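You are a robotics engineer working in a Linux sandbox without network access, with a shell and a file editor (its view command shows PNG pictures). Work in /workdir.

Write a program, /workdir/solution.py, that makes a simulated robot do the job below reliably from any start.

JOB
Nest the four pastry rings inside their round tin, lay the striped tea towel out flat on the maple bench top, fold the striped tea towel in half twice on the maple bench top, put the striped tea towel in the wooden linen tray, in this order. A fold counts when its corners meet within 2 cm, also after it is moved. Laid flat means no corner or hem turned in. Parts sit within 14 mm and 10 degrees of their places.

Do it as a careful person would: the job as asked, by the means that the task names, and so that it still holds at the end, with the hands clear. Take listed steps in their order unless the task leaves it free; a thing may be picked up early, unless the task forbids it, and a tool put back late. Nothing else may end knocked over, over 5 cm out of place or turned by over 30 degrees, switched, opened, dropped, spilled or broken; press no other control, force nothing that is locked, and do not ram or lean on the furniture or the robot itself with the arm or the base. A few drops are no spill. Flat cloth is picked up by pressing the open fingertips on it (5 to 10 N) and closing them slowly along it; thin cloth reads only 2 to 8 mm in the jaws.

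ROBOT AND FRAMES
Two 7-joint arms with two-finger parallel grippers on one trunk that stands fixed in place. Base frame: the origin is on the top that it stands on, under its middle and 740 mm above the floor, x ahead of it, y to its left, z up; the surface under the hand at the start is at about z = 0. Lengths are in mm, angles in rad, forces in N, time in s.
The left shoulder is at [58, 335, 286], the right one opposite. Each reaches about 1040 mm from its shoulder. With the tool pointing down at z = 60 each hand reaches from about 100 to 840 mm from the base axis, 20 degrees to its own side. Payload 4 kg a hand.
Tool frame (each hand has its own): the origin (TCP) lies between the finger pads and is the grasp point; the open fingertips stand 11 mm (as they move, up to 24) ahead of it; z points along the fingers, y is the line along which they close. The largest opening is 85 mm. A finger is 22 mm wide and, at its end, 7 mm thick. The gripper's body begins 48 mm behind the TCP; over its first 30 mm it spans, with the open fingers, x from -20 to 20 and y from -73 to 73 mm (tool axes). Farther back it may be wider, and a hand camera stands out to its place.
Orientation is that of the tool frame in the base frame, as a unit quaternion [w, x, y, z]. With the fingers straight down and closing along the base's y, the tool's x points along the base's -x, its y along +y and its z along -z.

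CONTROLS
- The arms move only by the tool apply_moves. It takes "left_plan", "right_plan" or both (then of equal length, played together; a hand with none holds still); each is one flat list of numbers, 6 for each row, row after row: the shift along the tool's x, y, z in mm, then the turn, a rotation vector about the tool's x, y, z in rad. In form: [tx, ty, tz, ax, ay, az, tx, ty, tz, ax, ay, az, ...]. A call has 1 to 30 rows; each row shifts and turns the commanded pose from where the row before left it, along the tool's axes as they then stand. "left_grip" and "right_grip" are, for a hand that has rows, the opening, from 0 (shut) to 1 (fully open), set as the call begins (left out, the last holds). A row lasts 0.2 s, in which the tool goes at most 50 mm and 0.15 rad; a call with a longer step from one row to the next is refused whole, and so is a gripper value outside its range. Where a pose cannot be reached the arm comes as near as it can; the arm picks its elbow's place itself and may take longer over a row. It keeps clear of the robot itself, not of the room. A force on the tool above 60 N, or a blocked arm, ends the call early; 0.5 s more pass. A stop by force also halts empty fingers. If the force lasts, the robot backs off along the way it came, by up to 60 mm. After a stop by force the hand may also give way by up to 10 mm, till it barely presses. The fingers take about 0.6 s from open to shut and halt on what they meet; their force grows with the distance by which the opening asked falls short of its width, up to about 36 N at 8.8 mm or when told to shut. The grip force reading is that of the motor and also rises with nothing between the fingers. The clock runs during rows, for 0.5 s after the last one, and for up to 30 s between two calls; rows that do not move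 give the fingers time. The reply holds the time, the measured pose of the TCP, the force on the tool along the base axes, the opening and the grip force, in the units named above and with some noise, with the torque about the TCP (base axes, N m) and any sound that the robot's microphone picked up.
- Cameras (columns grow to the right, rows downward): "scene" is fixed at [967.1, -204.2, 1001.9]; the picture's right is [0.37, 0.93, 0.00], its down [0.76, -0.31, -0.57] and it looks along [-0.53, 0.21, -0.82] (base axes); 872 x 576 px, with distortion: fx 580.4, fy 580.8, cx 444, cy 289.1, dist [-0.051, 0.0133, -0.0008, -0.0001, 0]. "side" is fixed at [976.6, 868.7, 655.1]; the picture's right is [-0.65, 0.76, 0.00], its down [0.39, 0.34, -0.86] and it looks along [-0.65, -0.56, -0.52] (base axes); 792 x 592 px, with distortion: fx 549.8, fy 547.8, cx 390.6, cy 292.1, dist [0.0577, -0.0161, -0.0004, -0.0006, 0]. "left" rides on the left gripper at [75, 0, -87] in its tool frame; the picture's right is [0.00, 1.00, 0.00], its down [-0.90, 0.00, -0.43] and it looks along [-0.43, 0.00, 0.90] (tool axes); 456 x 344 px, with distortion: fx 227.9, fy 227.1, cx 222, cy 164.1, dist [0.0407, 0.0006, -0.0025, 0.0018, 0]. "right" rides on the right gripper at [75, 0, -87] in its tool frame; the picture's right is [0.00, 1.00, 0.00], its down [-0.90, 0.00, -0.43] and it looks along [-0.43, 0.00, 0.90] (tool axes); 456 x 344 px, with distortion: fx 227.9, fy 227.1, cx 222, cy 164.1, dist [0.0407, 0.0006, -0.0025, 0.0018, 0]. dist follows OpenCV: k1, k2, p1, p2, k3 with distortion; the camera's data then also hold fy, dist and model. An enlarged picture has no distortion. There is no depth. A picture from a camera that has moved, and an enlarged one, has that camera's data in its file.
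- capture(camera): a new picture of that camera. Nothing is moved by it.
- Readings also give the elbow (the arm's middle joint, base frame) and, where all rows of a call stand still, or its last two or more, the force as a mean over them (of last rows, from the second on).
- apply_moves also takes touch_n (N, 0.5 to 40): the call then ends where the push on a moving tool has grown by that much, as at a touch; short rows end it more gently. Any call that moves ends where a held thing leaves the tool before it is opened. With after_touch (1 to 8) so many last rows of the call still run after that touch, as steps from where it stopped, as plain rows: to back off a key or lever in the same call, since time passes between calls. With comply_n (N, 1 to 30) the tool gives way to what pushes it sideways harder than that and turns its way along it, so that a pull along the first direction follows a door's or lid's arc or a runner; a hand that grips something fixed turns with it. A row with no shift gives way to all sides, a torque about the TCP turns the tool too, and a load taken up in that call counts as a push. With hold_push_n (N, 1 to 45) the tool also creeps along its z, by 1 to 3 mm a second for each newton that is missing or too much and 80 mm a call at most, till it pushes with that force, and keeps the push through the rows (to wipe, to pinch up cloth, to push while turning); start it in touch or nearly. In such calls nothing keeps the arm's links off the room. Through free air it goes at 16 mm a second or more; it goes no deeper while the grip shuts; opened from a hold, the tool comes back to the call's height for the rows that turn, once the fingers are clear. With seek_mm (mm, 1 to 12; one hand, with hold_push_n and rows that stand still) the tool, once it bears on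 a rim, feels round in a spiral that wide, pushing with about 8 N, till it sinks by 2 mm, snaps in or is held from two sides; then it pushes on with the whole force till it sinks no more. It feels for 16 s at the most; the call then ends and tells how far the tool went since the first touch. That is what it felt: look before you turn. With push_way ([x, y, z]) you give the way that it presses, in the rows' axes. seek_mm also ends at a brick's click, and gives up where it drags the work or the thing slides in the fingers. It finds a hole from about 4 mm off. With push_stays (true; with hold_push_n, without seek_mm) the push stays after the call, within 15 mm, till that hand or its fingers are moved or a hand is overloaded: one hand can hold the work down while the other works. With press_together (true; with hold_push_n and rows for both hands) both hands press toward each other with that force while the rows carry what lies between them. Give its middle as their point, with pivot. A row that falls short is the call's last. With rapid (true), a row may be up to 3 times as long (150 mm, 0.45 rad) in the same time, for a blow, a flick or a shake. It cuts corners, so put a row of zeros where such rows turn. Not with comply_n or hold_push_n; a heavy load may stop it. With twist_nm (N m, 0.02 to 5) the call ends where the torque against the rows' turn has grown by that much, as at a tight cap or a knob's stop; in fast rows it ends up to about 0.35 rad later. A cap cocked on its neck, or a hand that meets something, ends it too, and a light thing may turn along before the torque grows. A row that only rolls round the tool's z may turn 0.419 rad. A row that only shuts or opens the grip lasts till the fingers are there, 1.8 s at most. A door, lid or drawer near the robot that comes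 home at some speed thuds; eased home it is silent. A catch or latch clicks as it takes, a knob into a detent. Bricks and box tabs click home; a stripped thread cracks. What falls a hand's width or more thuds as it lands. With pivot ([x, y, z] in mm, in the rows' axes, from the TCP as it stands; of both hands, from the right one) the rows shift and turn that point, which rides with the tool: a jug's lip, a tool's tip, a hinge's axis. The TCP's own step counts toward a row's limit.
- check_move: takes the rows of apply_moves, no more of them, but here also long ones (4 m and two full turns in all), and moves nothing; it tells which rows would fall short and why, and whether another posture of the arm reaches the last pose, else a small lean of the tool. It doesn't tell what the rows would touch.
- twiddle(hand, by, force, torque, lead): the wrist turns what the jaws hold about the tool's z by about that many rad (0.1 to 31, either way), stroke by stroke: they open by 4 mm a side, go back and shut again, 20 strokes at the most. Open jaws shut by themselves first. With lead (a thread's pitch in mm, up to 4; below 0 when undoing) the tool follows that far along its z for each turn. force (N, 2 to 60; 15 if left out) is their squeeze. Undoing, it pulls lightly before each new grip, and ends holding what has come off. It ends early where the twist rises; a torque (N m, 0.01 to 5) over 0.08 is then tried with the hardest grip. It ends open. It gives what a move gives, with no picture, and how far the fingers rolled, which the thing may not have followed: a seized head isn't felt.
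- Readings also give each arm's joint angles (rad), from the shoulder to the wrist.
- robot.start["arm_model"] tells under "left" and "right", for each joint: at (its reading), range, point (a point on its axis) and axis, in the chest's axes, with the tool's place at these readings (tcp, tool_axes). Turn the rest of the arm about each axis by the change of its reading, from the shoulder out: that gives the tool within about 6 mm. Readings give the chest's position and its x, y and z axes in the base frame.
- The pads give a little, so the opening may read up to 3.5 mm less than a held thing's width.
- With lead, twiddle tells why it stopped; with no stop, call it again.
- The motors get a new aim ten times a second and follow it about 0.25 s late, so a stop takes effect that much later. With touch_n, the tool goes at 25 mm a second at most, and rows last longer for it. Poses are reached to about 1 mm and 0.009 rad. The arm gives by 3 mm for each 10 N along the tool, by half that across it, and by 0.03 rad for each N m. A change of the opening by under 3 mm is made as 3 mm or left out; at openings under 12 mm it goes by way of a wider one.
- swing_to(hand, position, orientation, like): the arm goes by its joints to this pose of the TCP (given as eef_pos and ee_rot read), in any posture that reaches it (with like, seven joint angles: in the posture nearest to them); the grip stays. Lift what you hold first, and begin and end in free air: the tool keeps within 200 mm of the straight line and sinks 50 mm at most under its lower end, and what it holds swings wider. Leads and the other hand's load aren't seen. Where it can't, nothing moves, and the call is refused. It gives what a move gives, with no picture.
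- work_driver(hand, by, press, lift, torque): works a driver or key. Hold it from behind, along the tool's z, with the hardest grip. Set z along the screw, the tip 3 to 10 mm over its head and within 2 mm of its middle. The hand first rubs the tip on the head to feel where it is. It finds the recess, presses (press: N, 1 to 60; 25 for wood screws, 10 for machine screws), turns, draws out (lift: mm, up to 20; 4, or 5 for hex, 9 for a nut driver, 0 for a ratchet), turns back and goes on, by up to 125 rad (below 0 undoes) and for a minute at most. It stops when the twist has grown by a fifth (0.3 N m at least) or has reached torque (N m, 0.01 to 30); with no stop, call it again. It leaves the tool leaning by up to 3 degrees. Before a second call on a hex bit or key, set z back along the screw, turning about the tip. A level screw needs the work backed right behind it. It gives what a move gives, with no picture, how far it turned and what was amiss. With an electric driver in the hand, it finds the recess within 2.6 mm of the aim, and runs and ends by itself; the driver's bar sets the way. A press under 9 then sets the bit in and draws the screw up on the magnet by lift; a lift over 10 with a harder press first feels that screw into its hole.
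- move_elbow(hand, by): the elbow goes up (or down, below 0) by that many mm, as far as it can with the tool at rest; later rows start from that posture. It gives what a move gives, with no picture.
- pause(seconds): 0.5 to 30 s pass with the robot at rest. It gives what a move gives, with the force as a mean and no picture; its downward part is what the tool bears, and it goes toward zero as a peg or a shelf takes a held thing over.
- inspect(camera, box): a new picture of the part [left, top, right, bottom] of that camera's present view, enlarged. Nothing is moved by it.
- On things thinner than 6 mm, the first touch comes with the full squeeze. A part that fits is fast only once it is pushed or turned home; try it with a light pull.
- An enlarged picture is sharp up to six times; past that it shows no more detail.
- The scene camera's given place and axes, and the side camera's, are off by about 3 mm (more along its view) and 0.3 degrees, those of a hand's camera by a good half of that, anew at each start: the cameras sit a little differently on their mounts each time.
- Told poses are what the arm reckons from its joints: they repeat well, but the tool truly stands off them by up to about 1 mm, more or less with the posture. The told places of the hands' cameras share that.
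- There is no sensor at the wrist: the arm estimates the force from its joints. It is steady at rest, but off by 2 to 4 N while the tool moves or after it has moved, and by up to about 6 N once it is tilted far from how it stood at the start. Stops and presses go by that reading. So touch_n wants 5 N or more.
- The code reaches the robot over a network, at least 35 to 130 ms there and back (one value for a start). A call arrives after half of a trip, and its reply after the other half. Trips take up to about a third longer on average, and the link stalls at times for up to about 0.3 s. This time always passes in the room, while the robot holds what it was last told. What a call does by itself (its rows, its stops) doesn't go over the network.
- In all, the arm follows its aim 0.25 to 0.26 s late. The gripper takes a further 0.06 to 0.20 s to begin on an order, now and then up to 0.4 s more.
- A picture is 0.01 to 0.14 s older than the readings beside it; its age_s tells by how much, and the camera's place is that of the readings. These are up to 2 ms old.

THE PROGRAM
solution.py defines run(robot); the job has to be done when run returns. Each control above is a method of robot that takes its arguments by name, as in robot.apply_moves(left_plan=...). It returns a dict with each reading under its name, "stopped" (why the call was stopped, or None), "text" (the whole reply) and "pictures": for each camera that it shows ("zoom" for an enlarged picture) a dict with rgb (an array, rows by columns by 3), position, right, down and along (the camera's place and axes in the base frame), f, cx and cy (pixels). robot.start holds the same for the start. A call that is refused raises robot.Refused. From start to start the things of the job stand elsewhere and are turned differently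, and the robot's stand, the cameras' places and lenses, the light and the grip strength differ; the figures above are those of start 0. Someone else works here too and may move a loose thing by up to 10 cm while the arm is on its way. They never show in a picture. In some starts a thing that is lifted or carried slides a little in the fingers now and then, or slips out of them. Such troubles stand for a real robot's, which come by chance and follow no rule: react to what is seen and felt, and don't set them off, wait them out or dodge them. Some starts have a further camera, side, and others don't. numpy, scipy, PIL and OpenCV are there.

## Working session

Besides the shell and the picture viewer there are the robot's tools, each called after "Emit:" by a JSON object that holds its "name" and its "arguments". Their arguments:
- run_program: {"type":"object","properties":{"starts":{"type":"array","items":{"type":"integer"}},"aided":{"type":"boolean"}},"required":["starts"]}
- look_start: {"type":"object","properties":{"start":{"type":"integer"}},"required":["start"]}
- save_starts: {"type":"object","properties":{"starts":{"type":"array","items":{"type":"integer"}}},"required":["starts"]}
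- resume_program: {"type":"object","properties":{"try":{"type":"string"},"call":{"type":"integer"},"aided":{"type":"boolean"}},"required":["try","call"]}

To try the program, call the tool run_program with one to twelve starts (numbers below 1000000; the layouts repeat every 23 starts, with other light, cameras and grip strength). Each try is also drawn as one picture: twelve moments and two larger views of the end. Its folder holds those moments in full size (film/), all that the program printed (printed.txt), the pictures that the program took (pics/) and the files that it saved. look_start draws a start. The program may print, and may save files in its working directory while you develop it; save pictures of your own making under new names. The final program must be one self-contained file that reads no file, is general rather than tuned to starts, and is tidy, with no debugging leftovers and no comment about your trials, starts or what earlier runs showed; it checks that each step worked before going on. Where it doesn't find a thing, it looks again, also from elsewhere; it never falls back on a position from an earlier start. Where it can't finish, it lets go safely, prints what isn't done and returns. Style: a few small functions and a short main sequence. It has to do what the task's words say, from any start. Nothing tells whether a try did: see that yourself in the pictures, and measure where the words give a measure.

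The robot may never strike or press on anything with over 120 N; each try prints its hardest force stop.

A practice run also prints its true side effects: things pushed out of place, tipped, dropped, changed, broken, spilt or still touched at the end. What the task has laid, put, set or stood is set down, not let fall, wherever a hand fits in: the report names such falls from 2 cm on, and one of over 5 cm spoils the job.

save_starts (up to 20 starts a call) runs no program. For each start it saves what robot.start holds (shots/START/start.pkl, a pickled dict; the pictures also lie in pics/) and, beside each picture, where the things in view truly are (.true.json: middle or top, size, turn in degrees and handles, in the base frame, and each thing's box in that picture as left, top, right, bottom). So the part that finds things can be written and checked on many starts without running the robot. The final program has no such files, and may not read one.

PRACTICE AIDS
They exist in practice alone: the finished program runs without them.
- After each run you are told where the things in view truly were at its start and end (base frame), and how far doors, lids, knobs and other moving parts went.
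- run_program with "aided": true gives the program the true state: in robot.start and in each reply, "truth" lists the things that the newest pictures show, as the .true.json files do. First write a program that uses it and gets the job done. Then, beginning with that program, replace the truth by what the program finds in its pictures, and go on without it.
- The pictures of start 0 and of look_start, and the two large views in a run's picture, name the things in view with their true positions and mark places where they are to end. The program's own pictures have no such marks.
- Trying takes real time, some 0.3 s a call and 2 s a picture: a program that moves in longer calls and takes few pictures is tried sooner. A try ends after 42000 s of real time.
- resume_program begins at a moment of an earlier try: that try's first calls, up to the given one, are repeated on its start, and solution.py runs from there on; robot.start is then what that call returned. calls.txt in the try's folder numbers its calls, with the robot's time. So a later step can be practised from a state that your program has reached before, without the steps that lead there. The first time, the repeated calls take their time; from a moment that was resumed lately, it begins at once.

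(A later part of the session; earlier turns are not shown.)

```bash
                s.r[h+'_grip_width']=round(max(g*85,hold),1); s.r[h+'_grasp_force']=30 if g==0 else 0
        return dict(s.r,t=s.t,stopped=st,text='')
    def capture(s,camera): return dict(s.r,pictures={camera:s.start['pictures'][camera]},text='')
    def inspect(s,camera,box): return dict(s.r,pictures={'zoom':s.start['pictures'][camera]},text='')
m=Mock()
def rect_of(k,size):
    c,_,y=O[k]; return S.Rect(np.array(c,float),np.radians(y-90),size)
state={'tray':rect_of('tray',S.TRAY_SIZE)}
S.find_tray=lambda p: state['tray']; S.find_board=lambda p: rect_of('board',S.BOARD_SIZE)
_st=S.slide_tray
def st(bot,tray,shift): _st(bot,tray,shift); state['tray']=tray._replace(at=tray.at+shift)
S.slide_tray=st
def cloth(poly,stripe):
    pl=S.Plan([],(110,-620),(S.BENCH_FRONT,560),2,1.5); mask=np.zeros(pl.seen.shape,np.uint8)
    S.cv2.fillPoly(mask,[np.round((np.array(poly,float)-pl.low)/pl.step)[:,::-1].astype(np.int32)],1); mask=mask>0
    pl.masks['blue']=mask&((pl.points@S.across(S.heading(stripe)))%58<20)
    con=max(S.cv2.findContours(mask.astype(np.uint8),S.cv2.RETR_EXTERNAL,S.cv2.CHAIN_APPROX_NONE)[0],key=len)[:,0]
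    return S.Cloth(pl,mask,pl.points[con[:,1],con[:,0]])
def box(x0,x1,y,w): return [(x0,y-w/2),(x1,y-w/2),(x1,y+w/2),(x0,y+w/2)]
def script():
    y=state['y']; t=np.array(O['towel'])
    yield cloth(t+np.array([[130,120],[40,110],[-100,0],[-100,-80],[60,-60],[110,40]]),0)
    yield cloth([(410,y-100),(450,y-60),(450,y+150),(340,y+150),(370,y-50)],0)
    yield cloth([(282,y-117),(540,y-280),(540,y+220)],0.92)
    yield cloth(box(262,590,y,470),1.57)
    yield cloth(box(260,568,y,440),1.57)
    yield cloth(box(300,630,y,470),1.57)
    yield cloth(box(240,568,y,470),1.57)
    m_=np.clip(80,y-100,y+100)
    yield cloth(box(240,568,m_,232),1.57)
    for _ in range(int(os.environ.get('N',3))): yield cloth(box(325,487,m_,232),1.57)
    while True: yield cloth(S.rect_corners(state['tray']._replace(size=(232,162))),0)
_mr=S.Bench.make_room
def mr(s): _mr(s); state['y']=s.middle
S.Bench.make_room=mr
g=script(); S._find_cloth=lambda p,z: next(g)
S._truth=lambda n: {'own_corners':np.zeros((4,3)),'lies_open':0,'top_z':0}
S.mount_error=lambda *a: np.zeros(3); S.nest_rings=lambda bot: None
S.Bot.look=lambda s,c,a=None: None
S.run(m)
L=open('log.txt').read().split('\n')
import itertools
out=[l[:150] for l in L if 'MOCK' in l or 'PRINT' in l or 'Error' in l or '  File' in l or 'STAGE' in l]
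for k,grp in itertools.groupby(out,key=lambda l:l.split(']')[0]+l[l.find('MOCK'):][:12]): grp=list(grp); print(grp[len(grp)//2], f'x{len(grp)}' if len(grp)>1 else '')
E
./mk.sh dev/q1.py; for i in 0 1 16 17; do echo == $i; python3 dev/mock.py $i; done
```

```text
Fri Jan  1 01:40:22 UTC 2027
== 0
[2|8] STAGE rings 
[11|21] STAGE room 112.41 
[65|107] MOCK reach left P([271.0, 285.0, 34.0]) 223.97 0.21 
[88|145] MOCK reach left P([271.0, 285.0, 34.0]) 223.97 0.21 
[91|151] STAGE flat 
[127|206] STAGE folded 
[127|206] STAGE crease [44,10,5,0] 
[144|232] STAGE crease [44,10,5,1] 
[161|258] STAGE crease [56,10,5,1] 
[179|290] STAGE tray Rect([341.0, -309.0] 7.0 [320, 260]) 
== 1
[2|8] STAGE rings 
[11|23] STAGE room 153.57 
[65|109] MOCK reach left P([271.0, 327.0, 34.0]) 219.51 0.02 x2
[88|148] MOCK reach left P([271.0, 327.0, 34.0]) 219.51 0.02 x2
[91|154] STAGE flat 
[127|210] STAGE folded 
[127|210] STAGE crease [44,10,5,1] 
[127|210] MOCK close 127.17 P([390.0, 80.0, 237.0]) P([329.0, -32.0, 166.0]) 
[127|210] MOCK close 95.83 P([390.0, 80.0, 237.0]) P([331.0, 6.0, 144.0]) 
[127|210] MOCK close 67.35 P([390.0, 80.0, 237.0]) P([334.0, 43.0, 123.0]) 
[127|210] MOCK close 54.16 P([390.0, 80.0, 237.0]) P([337.0, 80.0, 68.0]) x3
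[128|213] MOCK close 54.59 P([390.0, 80.0, 237.0]) P([337.0, 80.0, 34.0]) x6
[129|215] MOCK close 50.83 P([390.0, 80.0, 237.0]) P([340.0, 80.0, 34.0]) 
[130|216] MOCK close 47.08 P([390.0, 80.0, 237.0]) P([344.0, 80.0, 34.0]) 
[131|217] MOCK close 43.36 P([390.0, 80.0, 237.0]) P([348.0, 80.0, 34.0]) 
[132|218] MOCK close 39.67 P([390.0, 80.0, 237.0]) P([352.0, 80.0, 34.0]) 
[133|218] MOCK close 41.54 P([390.0, 80.0, 237.0]) P([352.0, 80.0, 39.0]) 
[134|219] MOCK close 41.54 P([390.0, 80.0, 237.0]) P([352.0, 80.0, 39.0]) 
[135|220] MOCK close 37.64 P([390.0, 80.0, 237.0]) P([352.0, 80.0, 59.0]) 
[136|221] MOCK close 33.79 P([390.0, 80.0, 237.0]) P([360.0, 80.0, 112.0]) x2
[136|221] MOCK close 26.96 P([390.0, 80.0, 237.0]) P([365.0, 80.0, 139.0]) 
[137|222] MOCK close 14.88 P([390.0, 80.0, 237.0]) P([392.0, 80.0, 151.0]) 
[137|222] MOCK close 30.24 P([390.0, 80.0, 237.0]) P([420.0, 80.0, 162.0]) 
[137|222] MOCK close 58.25 P([390.0, 80.0, 237.0]) P([447.0, 80.0, 174.0]) 
[137|222] MOCK close 86.75 P([390.0, 80.0, 237.0]) P([475.0, 80.0, 185.0]) 
[137|222] MOCK close 140.57 P([390.0, 80.0, 237.0]) P([530.0, 80.0, 208.0]) x6
[138|225] MOCK close 140.57 P([390.0, 80.0, 237.0]) P([530.0, 80.0, 208.0]) x5
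[139|226] MOCK close 112.40 P([390.0, 80.0, 237.0]) P([502.0, 80.0, 172.0]) x2
[139|226] MOCK close 94.36 P([390.0, 80.0, 237.0]) P([484.0, 80.0, 156.0]) 
[139|226] MOCK close 76.60 P([390.0, 80.0, 237.0]) P([465.0, 80.0, 141.0]) 
[139|226] MOCK close 57.67 P([390.0, 80.0, 237.0]) P([447.0, 80.0, 125.0]) 
[139|226] MOCK close 42.40 P([390.0, 80.0, 237.0]) P([429.0, 80.0, 109.0]) 
[139|226] MOCK close 21.07 P([390.0, 80.0, 237.0]) P([411.0, 80.0, 93.0]) 
[139|226] MOCK close 16.05 P([390.0, 80.0, 237.0]) P([374.0, 80.0, 62.0]) x2
[139|226] MOCK close 35.40 P([390.0, 80.0, 237.0]) P([356.0, 80.0, 46.0]) 
[139|226] MOCK close 49.43 P([390.0, 80.0, 237.0]) P([344.0, 80.0, 39.0]) 
[139|226] MOCK close 59.59 P([390.0, 80.0, 237.0]) P([331.0, 80.0, 32.0]) 
[140|229] MOCK close 59.59 P([390.0, 80.0, 237.0]) P([331.0, 80.0, 32.0]) 
[141|230] MOCK close 58.63 P([390.0, 80.0, 237.0]) P([331.0, 80.0, 55.0]) 
[141|230] MOCK close 60.37 P([390.0, 80.0, 237.0]) P([331.0, 80.0, 79.0]) 
[141|230] MOCK close 59.26 P([390.0, 80.0, 237.0]) P([331.0, 80.0, 102.0]) 
[142|231] MOCK close 59.32 P([390.0, 80.0, 237.0]) P([331.0, 80.0, 120.0]) 
[143|232] MOCK close 72.07 P([390.0, 80.0, 237.0]) P([329.0, 43.0, 140.0]) 
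[143|232] MOCK close 97.56 P([390.0, 80.0, 237.0]) P([327.0, 6.0, 160.0]) 
[143|232] MOCK close 129.97 P([390.0, 80.0, 237.0]) P([324.0, -31.0, 180.0]) 
[144|236] STAGE crease [56,10,5,1] 
[144|236] MOCK close 124.98 P([390.0, 80.0, 237.0]) P([333.0, -32.0, 164.0]) 
[144|236] MOCK close 92.50 P([390.0, 80.0, 237.0]) P([336.0, 6.0, 143.0]) 
[144|236] MOCK close 63.05 P([390.0, 80.0, 237.0]) P([339.0, 43.0, 121.0]) 
[144|236] MOCK close 47.85 P([390.0, 80.0, 237.0]) P([343.0, 80.0, 66.0]) x3
[145|239] MOCK close 48.25 P([390.0, 80.0, 237.0]) P([343.0, 80.0, 32.0]) x6
[146|241] MOCK close 43.02 P([390.0, 80.0, 237.0]) P([348.0, 80.0, 32.0]) 
[147|242] MOCK close 37.83 P([390.0, 80.0, 237.0]) P([353.0, 80.0, 32.0]) 
[148|243] MOCK close 32.70 P([390.0, 80.0, 237.0]) P([359.0, 80.0, 32.0]) 
[149|244] MOCK close 27.66 P([390.0, 80.0, 237.0]) P([364.0, 80.0, 32.0]) 
[150|244] MOCK close 29.91 P([390.0, 80.0, 237.0]) P([364.0, 80.0, 37.0]) 
[151|245] MOCK close 29.91 P([390.0, 80.0, 237.0]) P([364.0, 80.0, 37.0]) 
[152|246] MOCK close 25.60 P([390.0, 80.0, 237.0]) P([364.0, 80.0, 57.0]) 
[153|247] MOCK close 27.00 P([390.0, 80.0, 237.0]) P([364.0, 80.0, 84.0]) 
[153|247] MOCK close 30.80 P([390.0, 80.0, 237.0]) P([364.0, 80.0, 112.0]) 
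[153|247] MOCK close 26.96 P([390.0, 80.0, 237.0]) P([365.0, 80.0, 139.0]) 
[154|248] MOCK close 14.88 P([390.0, 80.0, 237.0]) P([392.0, 80.0, 151.0]) 
[154|248] MOCK close 30.24 P([390.0, 80.0, 237.0]) P([420.0, 80.0, 162.0]) 
[154|248] MOCK close 58.25 P([390.0, 80.0, 237.0]) P([447.0, 80.0, 174.0]) 
[154|248] MOCK close 86.75 P([390.0, 80.0, 237.0]) P([475.0, 80.0, 185.0]) 
[154|248] MOCK close 140.57 P([390.0, 80.0, 237.0]) P([530.0, 80.0, 208.0]) x6
[155|251] MOCK close 140.57 P([390.0, 80.0, 237.0]) P([530.0, 80.0, 208.0]) x5
[156|252] MOCK close 112.40 P([390.0, 80.0, 237.0]) P([502.0, 80.0, 172.0]) x2
[156|252] MOCK close 94.36 P([390.0, 80.0, 237.0]) P([484.0, 80.0, 156.0]) 
[156|252] MOCK close 76.60 P([390.0, 80.0, 237.0]) P([465.0, 80.0, 141.0]) 
[156|252] MOCK close 57.67 P([390.0, 80.0, 237.0]) P([447.0, 80.0, 125.0]) 
[156|252] MOCK close 42.40 P([390.0, 80.0, 237.0]) P([429.0, 80.0, 109.0]) 
[156|252] MOCK close 21.07 P([390.0, 80.0, 237.0]) P([411.0, 80.0, 93.0]) 
[156|252] MOCK close 16.05 P([390.0, 80.0, 237.0]) P([374.0, 80.0, 62.0]) x2
[156|252] MOCK close 35.40 P([390.0, 80.0, 237.0]) P([356.0, 80.0, 46.0]) 
[156|252] MOCK close 49.43 P([390.0, 80.0, 237.0]) P([344.0, 80.0, 39.0]) 
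[156|252] MOCK close 59.59 P([390.0, 80.0, 237.0]) P([331.0, 80.0, 32.0]) 
[157|255] MOCK close 59.59 P([390.0, 80.0, 237.0]) P([331.0, 80.0, 32.0]) 
[158|256] MOCK close 58.63 P([390.0, 80.0, 237.0]) P([331.0, 80.0, 55.0]) 
[158|256] MOCK close 60.37 P([390.0, 80.0, 237.0]) P([331.0, 80.0, 79.0]) 
[158|256] MOCK close 59.26 P([390.0, 80.0, 237.0]) P([331.0, 80.0, 102.0]) 
[159|257] MOCK close 59.32 P([390.0, 80.0, 237.0]) P([331.0, 80.0, 120.0]) 
[160|258] MOCK close 72.07 P([390.0, 80.0, 237.0]) P([329.0, 43.0, 140.0]) 
[160|258] MOCK close 97.56 P([390.0, 80.0, 237.0]) P([327.0, 6.0, 160.0]) 
[160|258] MOCK close 129.97 P([390.0, 80.0, 237.0]) P([324.0, -31.0, 180.0]) 
[161|262] STAGE crease [44,10,2,0.50] 
[162|263] MOCK close 107.67 P([390.0, 80.0, 237.0]) P([354.0, -21.0, 190.0]) x2
[162|263] MOCK close 79.19 P([390.0, 80.0, 237.0]) P([348.0, 13.0, 160.0]) 
[162|263] MOCK close 54.16 P([390.0, 80.0, 237.0]) P([337.0, 80.0, 68.0]) x4
[163|266] MOCK close 54.59 P([390.0, 80.0, 237.0]) P([337.0, 80.0, 34.0]) x6
[164|268] MOCK close 52.70 P([390.0, 80.0, 237.0]) P([338.0, 80.0, 34.0]) 
[165|269] MOCK close 50.83 P([390.0, 80.0, 237.0]) P([340.0, 80.0, 34.0]) 
[166|270] MOCK close 48.95 P([390.0, 80.0, 237.0]) P([342.0, 80.0, 34.0]) 
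[167|271] MOCK close 47.08 P([390.0, 80.0, 237.0]) P([344.0, 80.0, 34.0]) 
[168|271] MOCK close 48.67 P([390.0, 80.0, 237.0]) P([344.0, 80.0, 39.0]) 
[169|272] MOCK close 48.67 P([390.0, 80.0, 237.0]) P([344.0, 80.0, 39.0]) 
[170|273] MOCK close 45.38 P([390.0, 80.0, 237.0]) P([344.0, 80.0, 59.0]) 
[171|274] MOCK close 36.11 P([390.0, 80.0, 237.0]) P([358.0, 80.0, 112.0]) x2
[171|274] MOCK close 20.10 P([390.0, 80.0, 237.0]) P([370.0, 80.0, 165.0]) x2
[171|274] MOCK close 18.74 P([390.0, 80.0, 237.0]) P([380.0, 80.0, 217.0]) x2
[171|274] MOCK close 7.75 P([390.0, 80.0, 237.0]) P([385.0, 80.0, 243.0]) 
[171|274] MOCK close 35.47 P([390.0, 80.0, 237.0]) P([377.0, 47.0, 243.0]) 
[171|274] MOCK close 68.36 P([390.0, 80.0, 237.0]) P([370.0, 15.0, 243.0]) 
[171|274] MOCK close 134.74 P([390.0, 80.0, 237.0]) P([356.0, -50.0, 243.0]) x2
[179|291] STAGE tray Rect([312.0, -261.0] -8.0 [320, 260]) 
== 16
[2|8] STAGE rings 
[11|22] STAGE room 160.99 
[65|108] MOCK reach left P([271.0, 334.0, 34.0]) 219.52 -0.02 x2
[88|147] MOCK reach left P([271.0, 334.0, 34.0]) 219.52 -0.02 x2
[91|153] STAGE flat 
[127|209] STAGE folded 
[127|209] STAGE crease [44,10,5,0] 
[127|209] MOCK close 127.17 P([390.0, 80.0, 237.0]) P([329.0, -32.0, 166.0]) 
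[127|209] MOCK close 95.83 P([390.0, 80.0, 237.0]) P([331.0, 6.0, 144.0]) 
[127|209] MOCK close 67.35 P([390.0, 80.0, 237.0]) P([334.0, 43.0, 123.0]) 
[127|209] MOCK close 54.16 P([390.0, 80.0, 237.0]) P([337.0, 80.0, 68.0]) x3
[128|213] MOCK close 54.59 P([390.0, 80.0, 237.0]) P([337.0, 80.0, 34.0]) x6
[129|214] MOCK close 54.59 P([390.0, 80.0, 237.0]) P([337.0, 80.0, 34.0]) 
[130|215] MOCK close 54.59 P([390.0, 80.0, 237.0]) P([337.0, 80.0, 34.0]) 
[131|216] MOCK close 54.59 P([390.0, 80.0, 237.0]) P([337.0, 80.0, 34.0]) 
[132|217] MOCK close 54.59 P([390.0, 80.0, 237.0]) P([337.0, 80.0, 34.0]) 
[133|218] MOCK close 55.96 P([390.0, 80.0, 237.0]) P([337.0, 80.0, 39.0]) 
[134|218] MOCK close 55.96 P([390.0, 80.0, 237.0]) P([337.0, 80.0, 39.0]) 
[135|219] MOCK close 53.12 P([390.0, 80.0, 237.0]) P([337.0, 80.0, 59.0]) 
[136|220] MOCK close 44.42 P([390.0, 80.0, 237.0]) P([346.0, 80.0, 86.0]) 
[136|220] MOCK close 38.35 P([390.0, 80.0, 237.0]) P([355.0, 80.0, 112.0]) 
[136|220] MOCK close 26.96 P([390.0, 80.0, 237.0]) P([365.0, 80.0, 139.0]) 
[137|221] MOCK close 14.88 P([390.0, 80.0, 237.0]) P([392.0, 80.0, 151.0]) 
[137|221] MOCK close 30.24 P([390.0, 80.0, 237.0]) P([420.0, 80.0, 162.0]) 
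[137|221] MOCK close 58.25 P([390.0, 80.0, 237.0]) P([447.0, 80.0, 174.0]) 
[137|221] MOCK close 86.75 P([390.0, 80.0, 237.0]) P([475.0, 80.0, 185.0]) 
[137|221] MOCK close 140.57 P([390.0, 80.0, 237.0]) P([530.0, 80.0, 208.0]) x6
[138|224] MOCK close 140.57 P([390.0, 80.0, 237.0]) P([530.0, 80.0, 208.0]) x5
[139|225] MOCK close 112.40 P([390.0, 80.0, 237.0]) P([502.0, 80.0, 172.0]) x2
[139|225] MOCK close 94.36 P([390.0, 80.0, 237.0]) P([484.0, 80.0, 156.0]) 
[139|225] MOCK close 76.60 P([390.0, 80.0, 237.0]) P([465.0, 80.0, 141.0]) 
[139|225] MOCK close 57.67 P([390.0, 80.0, 237.0]) P([447.0, 80.0, 125.0]) 
[139|225] MOCK close 42.40 P([390.0, 80.0, 237.0]) P([429.0, 80.0, 109.0]) 
[139|225] MOCK close 21.07 P([390.0, 80.0, 237.0]) P([411.0, 80.0, 93.0]) 
[139|225] MOCK close 16.05 P([390.0, 80.0, 237.0]) P([374.0, 80.0, 62.0]) x2
[139|225] MOCK close 35.40 P([390.0, 80.0, 237.0]) P([356.0, 80.0, 46.0]) 
[139|225] MOCK close 49.43 P([390.0, 80.0, 237.0]) P([344.0, 80.0, 39.0]) 
[139|225] MOCK close 59.59 P([390.0, 80.0, 237.0]) P([331.0, 80.0, 32.0]) 
[140|228] MOCK close 59.59 P([390.0, 80.0, 237.0]) P([331.0, 80.0, 32.0]) 
[141|229] MOCK close 58.63 P([390.0, 80.0, 237.0]) P([331.0, 80.0, 55.0]) 
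[141|229] MOCK close 60.37 P([390.0, 80.0, 237.0]) P([331.0, 80.0, 79.0]) 
[141|229] MOCK close 59.26 P([390.0, 80.0, 237.0]) P([331.0, 80.0, 102.0]) 
[142|230] MOCK close 59.32 P([390.0, 80.0, 237.0]) P([331.0, 80.0, 120.0]) 
[143|231] MOCK close 72.07 P([390.0, 80.0, 237.0]) P([329.0, 43.0, 140.0]) 
[143|231] MOCK close 97.56 P([390.0, 80.0, 237.0]) P([327.0, 6.0, 160.0]) 
[143|231] MOCK close 129.97 P([390.0, 80.0, 237.0]) P([324.0, -31.0, 180.0]) 
[144|235] STAGE crease [44,10,5,1] 
[144|235] MOCK close 127.17 P([390.0, 80.0, 237.0]) P([329.0, -32.0, 166.0]) 
[144|235] MOCK close 95.83 P([390.0, 80.0, 237.0]) P([331.0, 6.0, 144.0]) 
[144|235] MOCK close 67.35 P([390.0, 80.0, 237.0]) P([334.0, 43.0, 123.0]) 
[144|235] MOCK close 54.16 P([390.0, 80.0, 237.0]) P([337.0, 80.0, 68.0]) x3
[145|239] MOCK close 54.59 P([390.0, 80.0, 237.0]) P([337.0, 80.0, 34.0]) x6
[146|240] MOCK close 50.83 P([390.0, 80.0, 237.0]) P([340.0, 80.0, 34.0]) 
[147|241] MOCK close 47.08 P([390.0, 80.0, 237.0]) P([344.0, 80.0, 34.0]) 
[148|242] MOCK close 43.36 P([390.0, 80.0, 237.0]) P([348.0, 80.0, 34.0]) 
[149|243] MOCK close 39.67 P([390.0, 80.0, 237.0]) P([352.0, 80.0, 34.0]) 
[150|244] MOCK close 41.54 P([390.0, 80.0, 237.0]) P([352.0, 80.0, 39.0]) 
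[151|244] MOCK close 41.54 P([390.0, 80.0, 237.0]) P([352.0, 80.0, 39.0]) 
[152|245] MOCK close 37.64 P([390.0, 80.0, 237.0]) P([352.0, 80.0, 59.0]) 
[153|246] MOCK close 33.79 P([390.0, 80.0, 237.0]) P([360.0, 80.0, 112.0]) x2
[153|246] MOCK close 26.96 P([390.0, 80.0, 237.0]) P([365.0, 80.0, 139.0]) 
[154|247] MOCK close 14.88 P([390.0, 80.0, 237.0]) P([392.0, 80.0, 151.0]) 
[154|247] MOCK close 30.24 P([390.0, 80.0, 237.0]) P([420.0, 80.0, 162.0]) 
[154|247] MOCK close 58.25 P([390.0, 80.0, 237.0]) P([447.0, 80.0, 174.0]) 
[154|247] MOCK close 86.75 P([390.0, 80.0, 237.0]) P([475.0, 80.0, 185.0]) 
[154|247] MOCK close 140.57 P([390.0, 80.0, 237.0]) P([530.0, 80.0, 208.0]) x6
[155|250] MOCK close 140.57 P([390.0, 80.0, 237.0]) P([530.0, 80.0, 208.0]) x5
[156|251] MOCK close 112.40 P([390.0, 80.0, 237.0]) P([502.0, 80.0, 172.0]) x2
[156|251] MOCK close 94.36 P([390.0, 80.0, 237.0]) P([484.0, 80.0, 156.0]) 
[156|251] MOCK close 76.60 P([390.0, 80.0, 237.0]) P([465.0, 80.0, 141.0]) 
[156|251] MOCK close 57.67 P([390.0, 80.0, 237.0]) P([447.0, 80.0, 125.0]) 
[156|251] MOCK close 42.40 P([390.0, 80.0, 237.0]) P([429.0, 80.0, 109.0]) 
[156|251] MOCK close 21.07 P([390.0, 80.0, 237.0]) P([411.0, 80.0, 93.0]) 
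[156|251] MOCK close 16.05 P([390.0, 80.0, 237.0]) P([374.0, 80.0, 62.0]) x2
[156|251] MOCK close 35.40 P([390.0, 80.0, 237.0]) P([356.0, 80.0, 46.0]) 
[156|251] MOCK close 49.43 P([390.0, 80.0, 237.0]) P([344.0, 80.0, 39.0]) 
[156|251] MOCK close 59.59 P([390.0, 80.0, 237.0]) P([331.0, 80.0, 32.0]) 
[157|254] MOCK close 59.59 P([390.0, 80.0, 237.0]) P([331.0, 80.0, 32.0]) 
[158|255] MOCK close 58.63 P([390.0, 80.0, 237.0]) P([331.0, 80.0, 55.0]) 
[158|255] MOCK close 60.37 P([390.0, 80.0, 237.0]) P([331.0, 80.0, 79.0]) 
[158|255] MOCK close 59.26 P([390.0, 80.0, 237.0]) P([331.0, 80.0, 102.0]) 
[159|256] MOCK close 59.32 P([390.0, 80.0, 237.0]) P([331.0, 80.0, 120.0]) 
[160|257] MOCK close 72.07 P([390.0, 80.0, 237.0]) P([329.0, 43.0, 140.0]) 
[160|257] MOCK close 97.56 P([390.0, 80.0, 237.0]) P([327.0, 6.0, 160.0]) 
[160|257] MOCK close 129.97 P([390.0, 80.0, 237.0]) P([324.0, -31.0, 180.0]) 
[161|261] STAGE crease [56,10,5,1] 
[162|262] MOCK close 106.50 P([390.0, 80.0, 237.0]) P([359.0, -21.0, 188.0]) x2
[162|262] MOCK close 76.89 P([390.0, 80.0, 237.0]) P([353.0, 13.0, 159.0]) 
[162|262] MOCK close 53.71 P([390.0, 80.0, 237.0]) P([348.0, 46.0, 129.0]) 
[162|262] MOCK close 47.85 P([390.0, 80.0, 237.0]) P([343.0, 80.0, 66.0]) x3
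[163|266] MOCK close 48.25 P([390.0, 80.0, 237.0]) P([343.0, 80.0, 32.0]) x6
[164|267] MOCK close 43.02 P([390.0, 80.0, 237.0]) P([348.0, 80.0, 32.0]) 
[165|268] MOCK close 37.83 P([390.0, 80.0, 237.0]) P([353.0, 80.0, 32.0]) 
[166|269] MOCK close 32.70 P([390.0, 80.0, 237.0]) P([359.0, 80.0, 32.0]) 
[167|270] MOCK close 27.66 P([390.0, 80.0, 237.0]) P([364.0, 80.0, 32.0]) 
[168|271] MOCK close 29.91 P([390.0, 80.0, 237.0]) P([364.0, 80.0, 37.0]) 
[169|271] MOCK close 29.91 P([390.0, 80.0, 237.0]) P([364.0, 80.0, 37.0]) 
[170|272] MOCK close 25.60 P([390.0, 80.0, 237.0]) P([364.0, 80.0, 57.0]) 
[171|273] MOCK close 27.03 P([390.0, 80.0, 237.0]) P([364.0, 80.0, 84.0]) 
[171|273] MOCK close 30.88 P([390.0, 80.0, 237.0]) P([364.0, 80.0, 111.0]) 
[171|273] MOCK close 20.10 P([390.0, 80.0, 237.0]) P([370.0, 80.0, 165.0]) x2
[171|273] MOCK close 18.74 P([390.0, 80.0, 237.0]) P([380.0, 80.0, 217.0]) x2
[171|273] MOCK close 7.75 P([390.0, 80.0, 237.0]) P([385.0, 80.0, 243.0]) 
[171|273] MOCK close 34.46 P([390.0, 80.0, 237.0]) P([384.0, 47.0, 243.0]) 
[171|273] MOCK close 67.25 P([390.0, 80.0, 237.0]) P([383.0, 13.0, 243.0]) 
[171|273] MOCK close 133.49 P([390.0, 80.0, 237.0]) P([382.0, -53.0, 243.0]) x2
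[179|290] STAGE tray Rect([360.0, -272.0] 12.0 [320, 260]) 
== 17
[2|8] STAGE rings 
[4|11] STAGE room 26.54 
[84|139] STAGE flat 
[120|193] STAGE folded 
[120|193] STAGE crease [44,10,5,0] 
[120|193] MOCK close 127.17 P([390.0, 80.0, 237.0]) P([329.0, -32.0, 166.0]) 
[120|193] MOCK close 95.83 P([390.0, 80.0, 237.0]) P([331.0, 6.0, 144.0]) 
[120|193] MOCK close 67.35 P([390.0, 80.0, 237.0]) P([334.0, 43.0, 123.0]) 
[120|193] MOCK close 54.16 P([390.0, 80.0, 237.0]) P([337.0, 80.0, 68.0]) x3
[121|197] MOCK close 54.59 P([390.0, 80.0, 237.0]) P([337.0, 80.0, 34.0]) x6
[122|199] MOCK close 54.59 P([390.0, 80.0, 237.0]) P([337.0, 80.0, 34.0]) 
[123|200] MOCK close 54.59 P([390.0, 80.0, 237.0]) P([337.0, 80.0, 34.0]) 
[124|201] MOCK close 54.59 P([390.0, 80.0, 237.0]) P([337.0, 80.0, 34.0]) 
[125|201] MOCK close 54.59 P([390.0, 80.0, 237.0]) P([337.0, 80.0, 34.0]) 
[126|202] MOCK close 55.96 P([390.0, 80.0, 237.0]) P([337.0, 80.0, 39.0]) 
[127|203] MOCK close 55.96 P([390.0, 80.0, 237.0]) P([337.0, 80.0, 39.0]) 
[128|204] MOCK close 53.12 P([390.0, 80.0, 237.0]) P([337.0, 80.0, 59.0]) 
[129|205] MOCK close 44.42 P([390.0, 80.0, 237.0]) P([346.0, 80.0, 86.0]) 
[129|205] MOCK close 38.35 P([390.0, 80.0, 237.0]) P([355.0, 80.0, 112.0]) 
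[129|205] MOCK close 26.96 P([390.0, 80.0, 237.0]) P([365.0, 80.0, 139.0]) 
[130|206] MOCK close 14.88 P([390.0, 80.0, 237.0]) P([392.0, 80.0, 151.0]) 
[130|206] MOCK close 30.24 P([390.0, 80.0, 237.0]) P([420.0, 80.0, 162.0]) 
[130|206] MOCK close 58.25 P([390.0, 80.0, 237.0]) P([447.0, 80.0, 174.0]) 
[130|206] MOCK close 86.75 P([390.0, 80.0, 237.0]) P([475.0, 80.0, 185.0]) 
[130|206] MOCK close 140.57 P([390.0, 80.0, 237.0]) P([530.0, 80.0, 208.0]) x6
[131|208] MOCK close 140.57 P([390.0, 80.0, 237.0]) P([530.0, 80.0, 208.0]) x5
[132|210] MOCK close 112.40 P([390.0, 80.0, 237.0]) P([502.0, 80.0, 172.0]) x2
[132|210] MOCK close 94.36 P([390.0, 80.0, 237.0]) P([484.0, 80.0, 156.0]) 
[132|210] MOCK close 76.60 P([390.0, 80.0, 237.0]) P([465.0, 80.0, 141.0]) 
[132|210] MOCK close 57.67 P([390.0, 80.0, 237.0]) P([447.0, 80.0, 125.0]) 
[132|210] MOCK close 42.40 P([390.0, 80.0, 237.0]) P([429.0, 80.0, 109.0]) 
[132|210] MOCK close 21.07 P([390.0, 80.0, 237.0]) P([411.0, 80.0, 93.0]) 
[132|210] MOCK close 16.05 P([390.0, 80.0, 237.0]) P([374.0, 80.0, 62.0]) x2
[132|210] MOCK close 35.40 P([390.0, 80.0, 237.0]) P([356.0, 80.0, 46.0]) 
[132|210] MOCK close 49.43 P([390.0, 80.0, 237.0]) P([344.0, 80.0, 39.0]) 
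[132|210] MOCK close 59.59 P([390.0, 80.0, 237.0]) P([331.0, 80.0, 32.0]) 
[133|213] MOCK close 59.59 P([390.0, 80.0, 237.0]) P([331.0, 80.0, 32.0]) 
[134|214] MOCK close 58.63 P([390.0, 80.0, 237.0]) P([331.0, 80.0, 55.0]) 
[134|214] MOCK close 60.37 P([390.0, 80.0, 237.0]) P([331.0, 80.0, 79.0]) 
[134|214] MOCK close 59.26 P([390.0, 80.0, 237.0]) P([331.0, 80.0, 102.0]) 
[135|215] MOCK close 59.32 P([390.0, 80.0, 237.0]) P([331.0, 80.0, 120.0]) 
[136|216] MOCK close 72.07 P([390.0, 80.0, 237.0]) P([329.0, 43.0, 140.0]) 
[136|216] MOCK close 97.56 P([390.0, 80.0, 237.0]) P([327.0, 6.0, 160.0]) 
[136|216] MOCK close 129.97 P([390.0, 80.0, 237.0]) P([324.0, -31.0, 180.0]) 
[137|219] STAGE crease [44,10,5,1] 
[137|219] MOCK close 127.17 P([390.0, 80.0, 237.0]) P([329.0, -32.0, 166.0]) 
[137|219] MOCK close 95.83 P([390.0, 80.0, 237.0]) P([331.0, 6.0, 144.0]) 
[137|219] MOCK close 67.35 P([390.0, 80.0, 237.0]) P([334.0, 43.0, 123.0]) 
[137|219] MOCK close 54.16 P([390.0, 80.0, 237.0]) P([337.0, 80.0, 68.0]) x3
[138|223] MOCK close 54.59 P([390.0, 80.0, 237.0]) P([337.0, 80.0, 34.0]) x6
[139|225] MOCK close 50.83 P([390.0, 80.0, 237.0]) P([340.0, 80.0, 34.0]) 
[140|226] MOCK close 47.08 P([390.0, 80.0, 237.0]) P([344.0, 80.0, 34.0]) 
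[141|227] MOCK close 43.36 P([390.0, 80.0, 237.0]) P([348.0, 80.0, 34.0]) 
[142|227] MOCK close 39.67 P([390.0, 80.0, 237.0]) P([352.0, 80.0, 34.0]) 
[143|228] MOCK close 41.54 P([390.0, 80.0, 237.0]) P([352.0, 80.0, 39.0]) 
[144|229] MOCK close 41.54 P([390.0, 80.0, 237.0]) P([352.0, 80.0, 39.0]) 
[145|230] MOCK close 37.64 P([390.0, 80.0, 237.0]) P([352.0, 80.0, 59.0]) 
[146|231] MOCK close 33.79 P([390.0, 80.0, 237.0]) P([360.0, 80.0, 112.0]) x2
[146|231] MOCK close 26.96 P([390.0, 80.0, 237.0]) P([365.0, 80.0, 139.0]) 
[147|232] MOCK close 14.88 P([390.0, 80.0, 237.0]) P([392.0, 80.0, 151.0]) 
[147|232] MOCK close 30.24 P([390.0, 80.0, 237.0]) P([420.0, 80.0, 162.0]) 
[147|232] MOCK close 58.25 P([390.0, 80.0, 237.0]) P([447.0, 80.0, 174.0]) 
[147|232] MOCK close 86.75 P([390.0, 80.0, 237.0]) P([475.0, 80.0, 185.0]) 
[147|232] MOCK close 140.57 P([390.0, 80.0, 237.0]) P([530.0, 80.0, 208.0]) x6
[148|234] MOCK close 140.57 P([390.0, 80.0, 237.0]) P([530.0, 80.0, 208.0]) x5
[149|236] MOCK close 112.40 P([390.0, 80.0, 237.0]) P([502.0, 80.0, 172.0]) x2
[149|236] MOCK close 94.36 P([390.0, 80.0, 237.0]) P([484.0, 80.0, 156.0]) 
[149|236] MOCK close 76.60 P([390.0, 80.0, 237.0]) P([465.0, 80.0, 141.0]) 
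[149|236] MOCK close 57.67 P([390.0, 80.0, 237.0]) P([447.0, 80.0, 125.0]) 
[149|236] MOCK close 42.40 P([390.0, 80.0, 237.0]) P([429.0, 80.0, 109.0]) 
[149|236] MOCK close 21.07 P([390.0, 80.0, 237.0]) P([411.0, 80.0, 93.0]) 
[149|236] MOCK close 16.05 P([390.0, 80.0, 237.0]) P([374.0, 80.0, 62.0]) x2
[149|236] MOCK close 35.40 P([390.0, 80.0, 237.0]) P([356.0, 80.0, 46.0]) 
[149|236] MOCK close 49.43 P([390.0, 80.0, 237.0]) P([344.0, 80.0, 39.0]) 
[149|236] MOCK close 59.59 P([390.0, 80.0, 237.0]) P([331.0, 80.0, 32.0]) 
[150|239] MOCK close 59.59 P([390.0, 80.0, 237.0]) P([331.0, 80.0, 32.0]) 
[151|240] MOCK close 58.63 P([390.0, 80.0, 237.0]) P([331.0, 80.0, 55.0]) 
[151|240] MOCK close 60.37 P([390.0, 80.0, 237.0]) P([331.0, 80.0, 79.0]) 
[151|240] MOCK close 59.26 P([390.0, 80.0, 237.0]) P([331.0, 80.0, 102.0]) 
[152|241] MOCK close 59.32 P([390.0, 80.0, 237.0]) P([331.0, 80.0, 120.0]) 
[153|242] MOCK close 72.07 P([390.0, 80.0, 237.0]) P([329.0, 43.0, 140.0]) 
[153|242] MOCK close 97.56 P([390.0, 80.0, 237.0]) P([327.0, 6.0, 160.0]) 
[153|242] MOCK close 129.97 P([390.0, 80.0, 237.0]) P([324.0, -31.0, 180.0]) 
[154|245] STAGE crease [56,10,5,1] 
[155|247] MOCK close 106.50 P([390.0, 80.0, 237.0]) P([359.0, -21.0, 188.0]) x2
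[155|247] MOCK close 76.89 P([390.0, 80.0, 237.0]) P([353.0, 13.0, 159.0]) 
[155|247] MOCK close 53.71 P([390.0, 80.0, 237.0]) P([348.0, 46.0, 129.0]) 
[155|247] MOCK close 47.85 P([390.0, 80.0, 237.0]) P([343.0, 80.0, 66.0]) x3
[156|250] MOCK close 48.25 P([390.0, 80.0, 237.0]) P([343.0, 80.0, 32.0]) x6
[157|252] MOCK close 43.02 P([390.0, 80.0, 237.0]) P([348.0, 80.0, 32.0]) 
[158|253] MOCK close 37.83 P([390.0, 80.0, 237.0]) P([353.0, 80.0, 32.0]) 
[159|254] MOCK close 32.70 P([390.0, 80.0, 237.0]) P([359.0, 80.0, 32.0]) 
[160|254] MOCK close 27.66 P([390.0, 80.0, 237.0]) P([364.0, 80.0, 32.0]) 
[161|255] MOCK close 29.91 P([390.0, 80.0, 237.0]) P([364.0, 80.0, 37.0]) 
[162|256] MOCK close 29.91 P([390.0, 80.0, 237.0]) P([364.0, 80.0, 37.0]) 
[163|257] MOCK close 25.60 P([390.0, 80.0, 237.0]) P([364.0, 80.0, 57.0]) 
[164|258] MOCK close 27.03 P([390.0, 80.0, 237.0]) P([364.0, 80.0, 84.0]) 
[164|258] MOCK close 30.88 P([390.0, 80.0, 237.0]) P([364.0, 80.0, 111.0]) 
[164|258] MOCK close 20.10 P([390.0, 80.0, 237.0]) P([370.0, 80.0, 165.0]) x2
[164|258] MOCK close 18.74 P([390.0, 80.0, 237.0]) P([380.0, 80.0, 217.0]) x2
[164|258] MOCK close 7.75 P([390.0, 80.0, 237.0]) P([385.0, 80.0, 243.0]) 
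[164|258] MOCK close 34.15 P([390.0, 80.0, 237.0]) P([380.0, 48.0, 243.0]) 
[164|258] MOCK close 66.08 P([390.0, 80.0, 237.0]) P([376.0, 16.0, 243.0]) 
[164|258] MOCK close 98.30 P([390.0, 80.0, 237.0]) P([372.0, -17.0, 243.0]) 
[164|258] MOCK close 130.59 P([390.0, 80.0, 237.0]) P([368.0, -49.0, 243.0]) 
[172|276] STAGE tray Rect([328.0, -408.0] -5.0 [320, 260]) 
```

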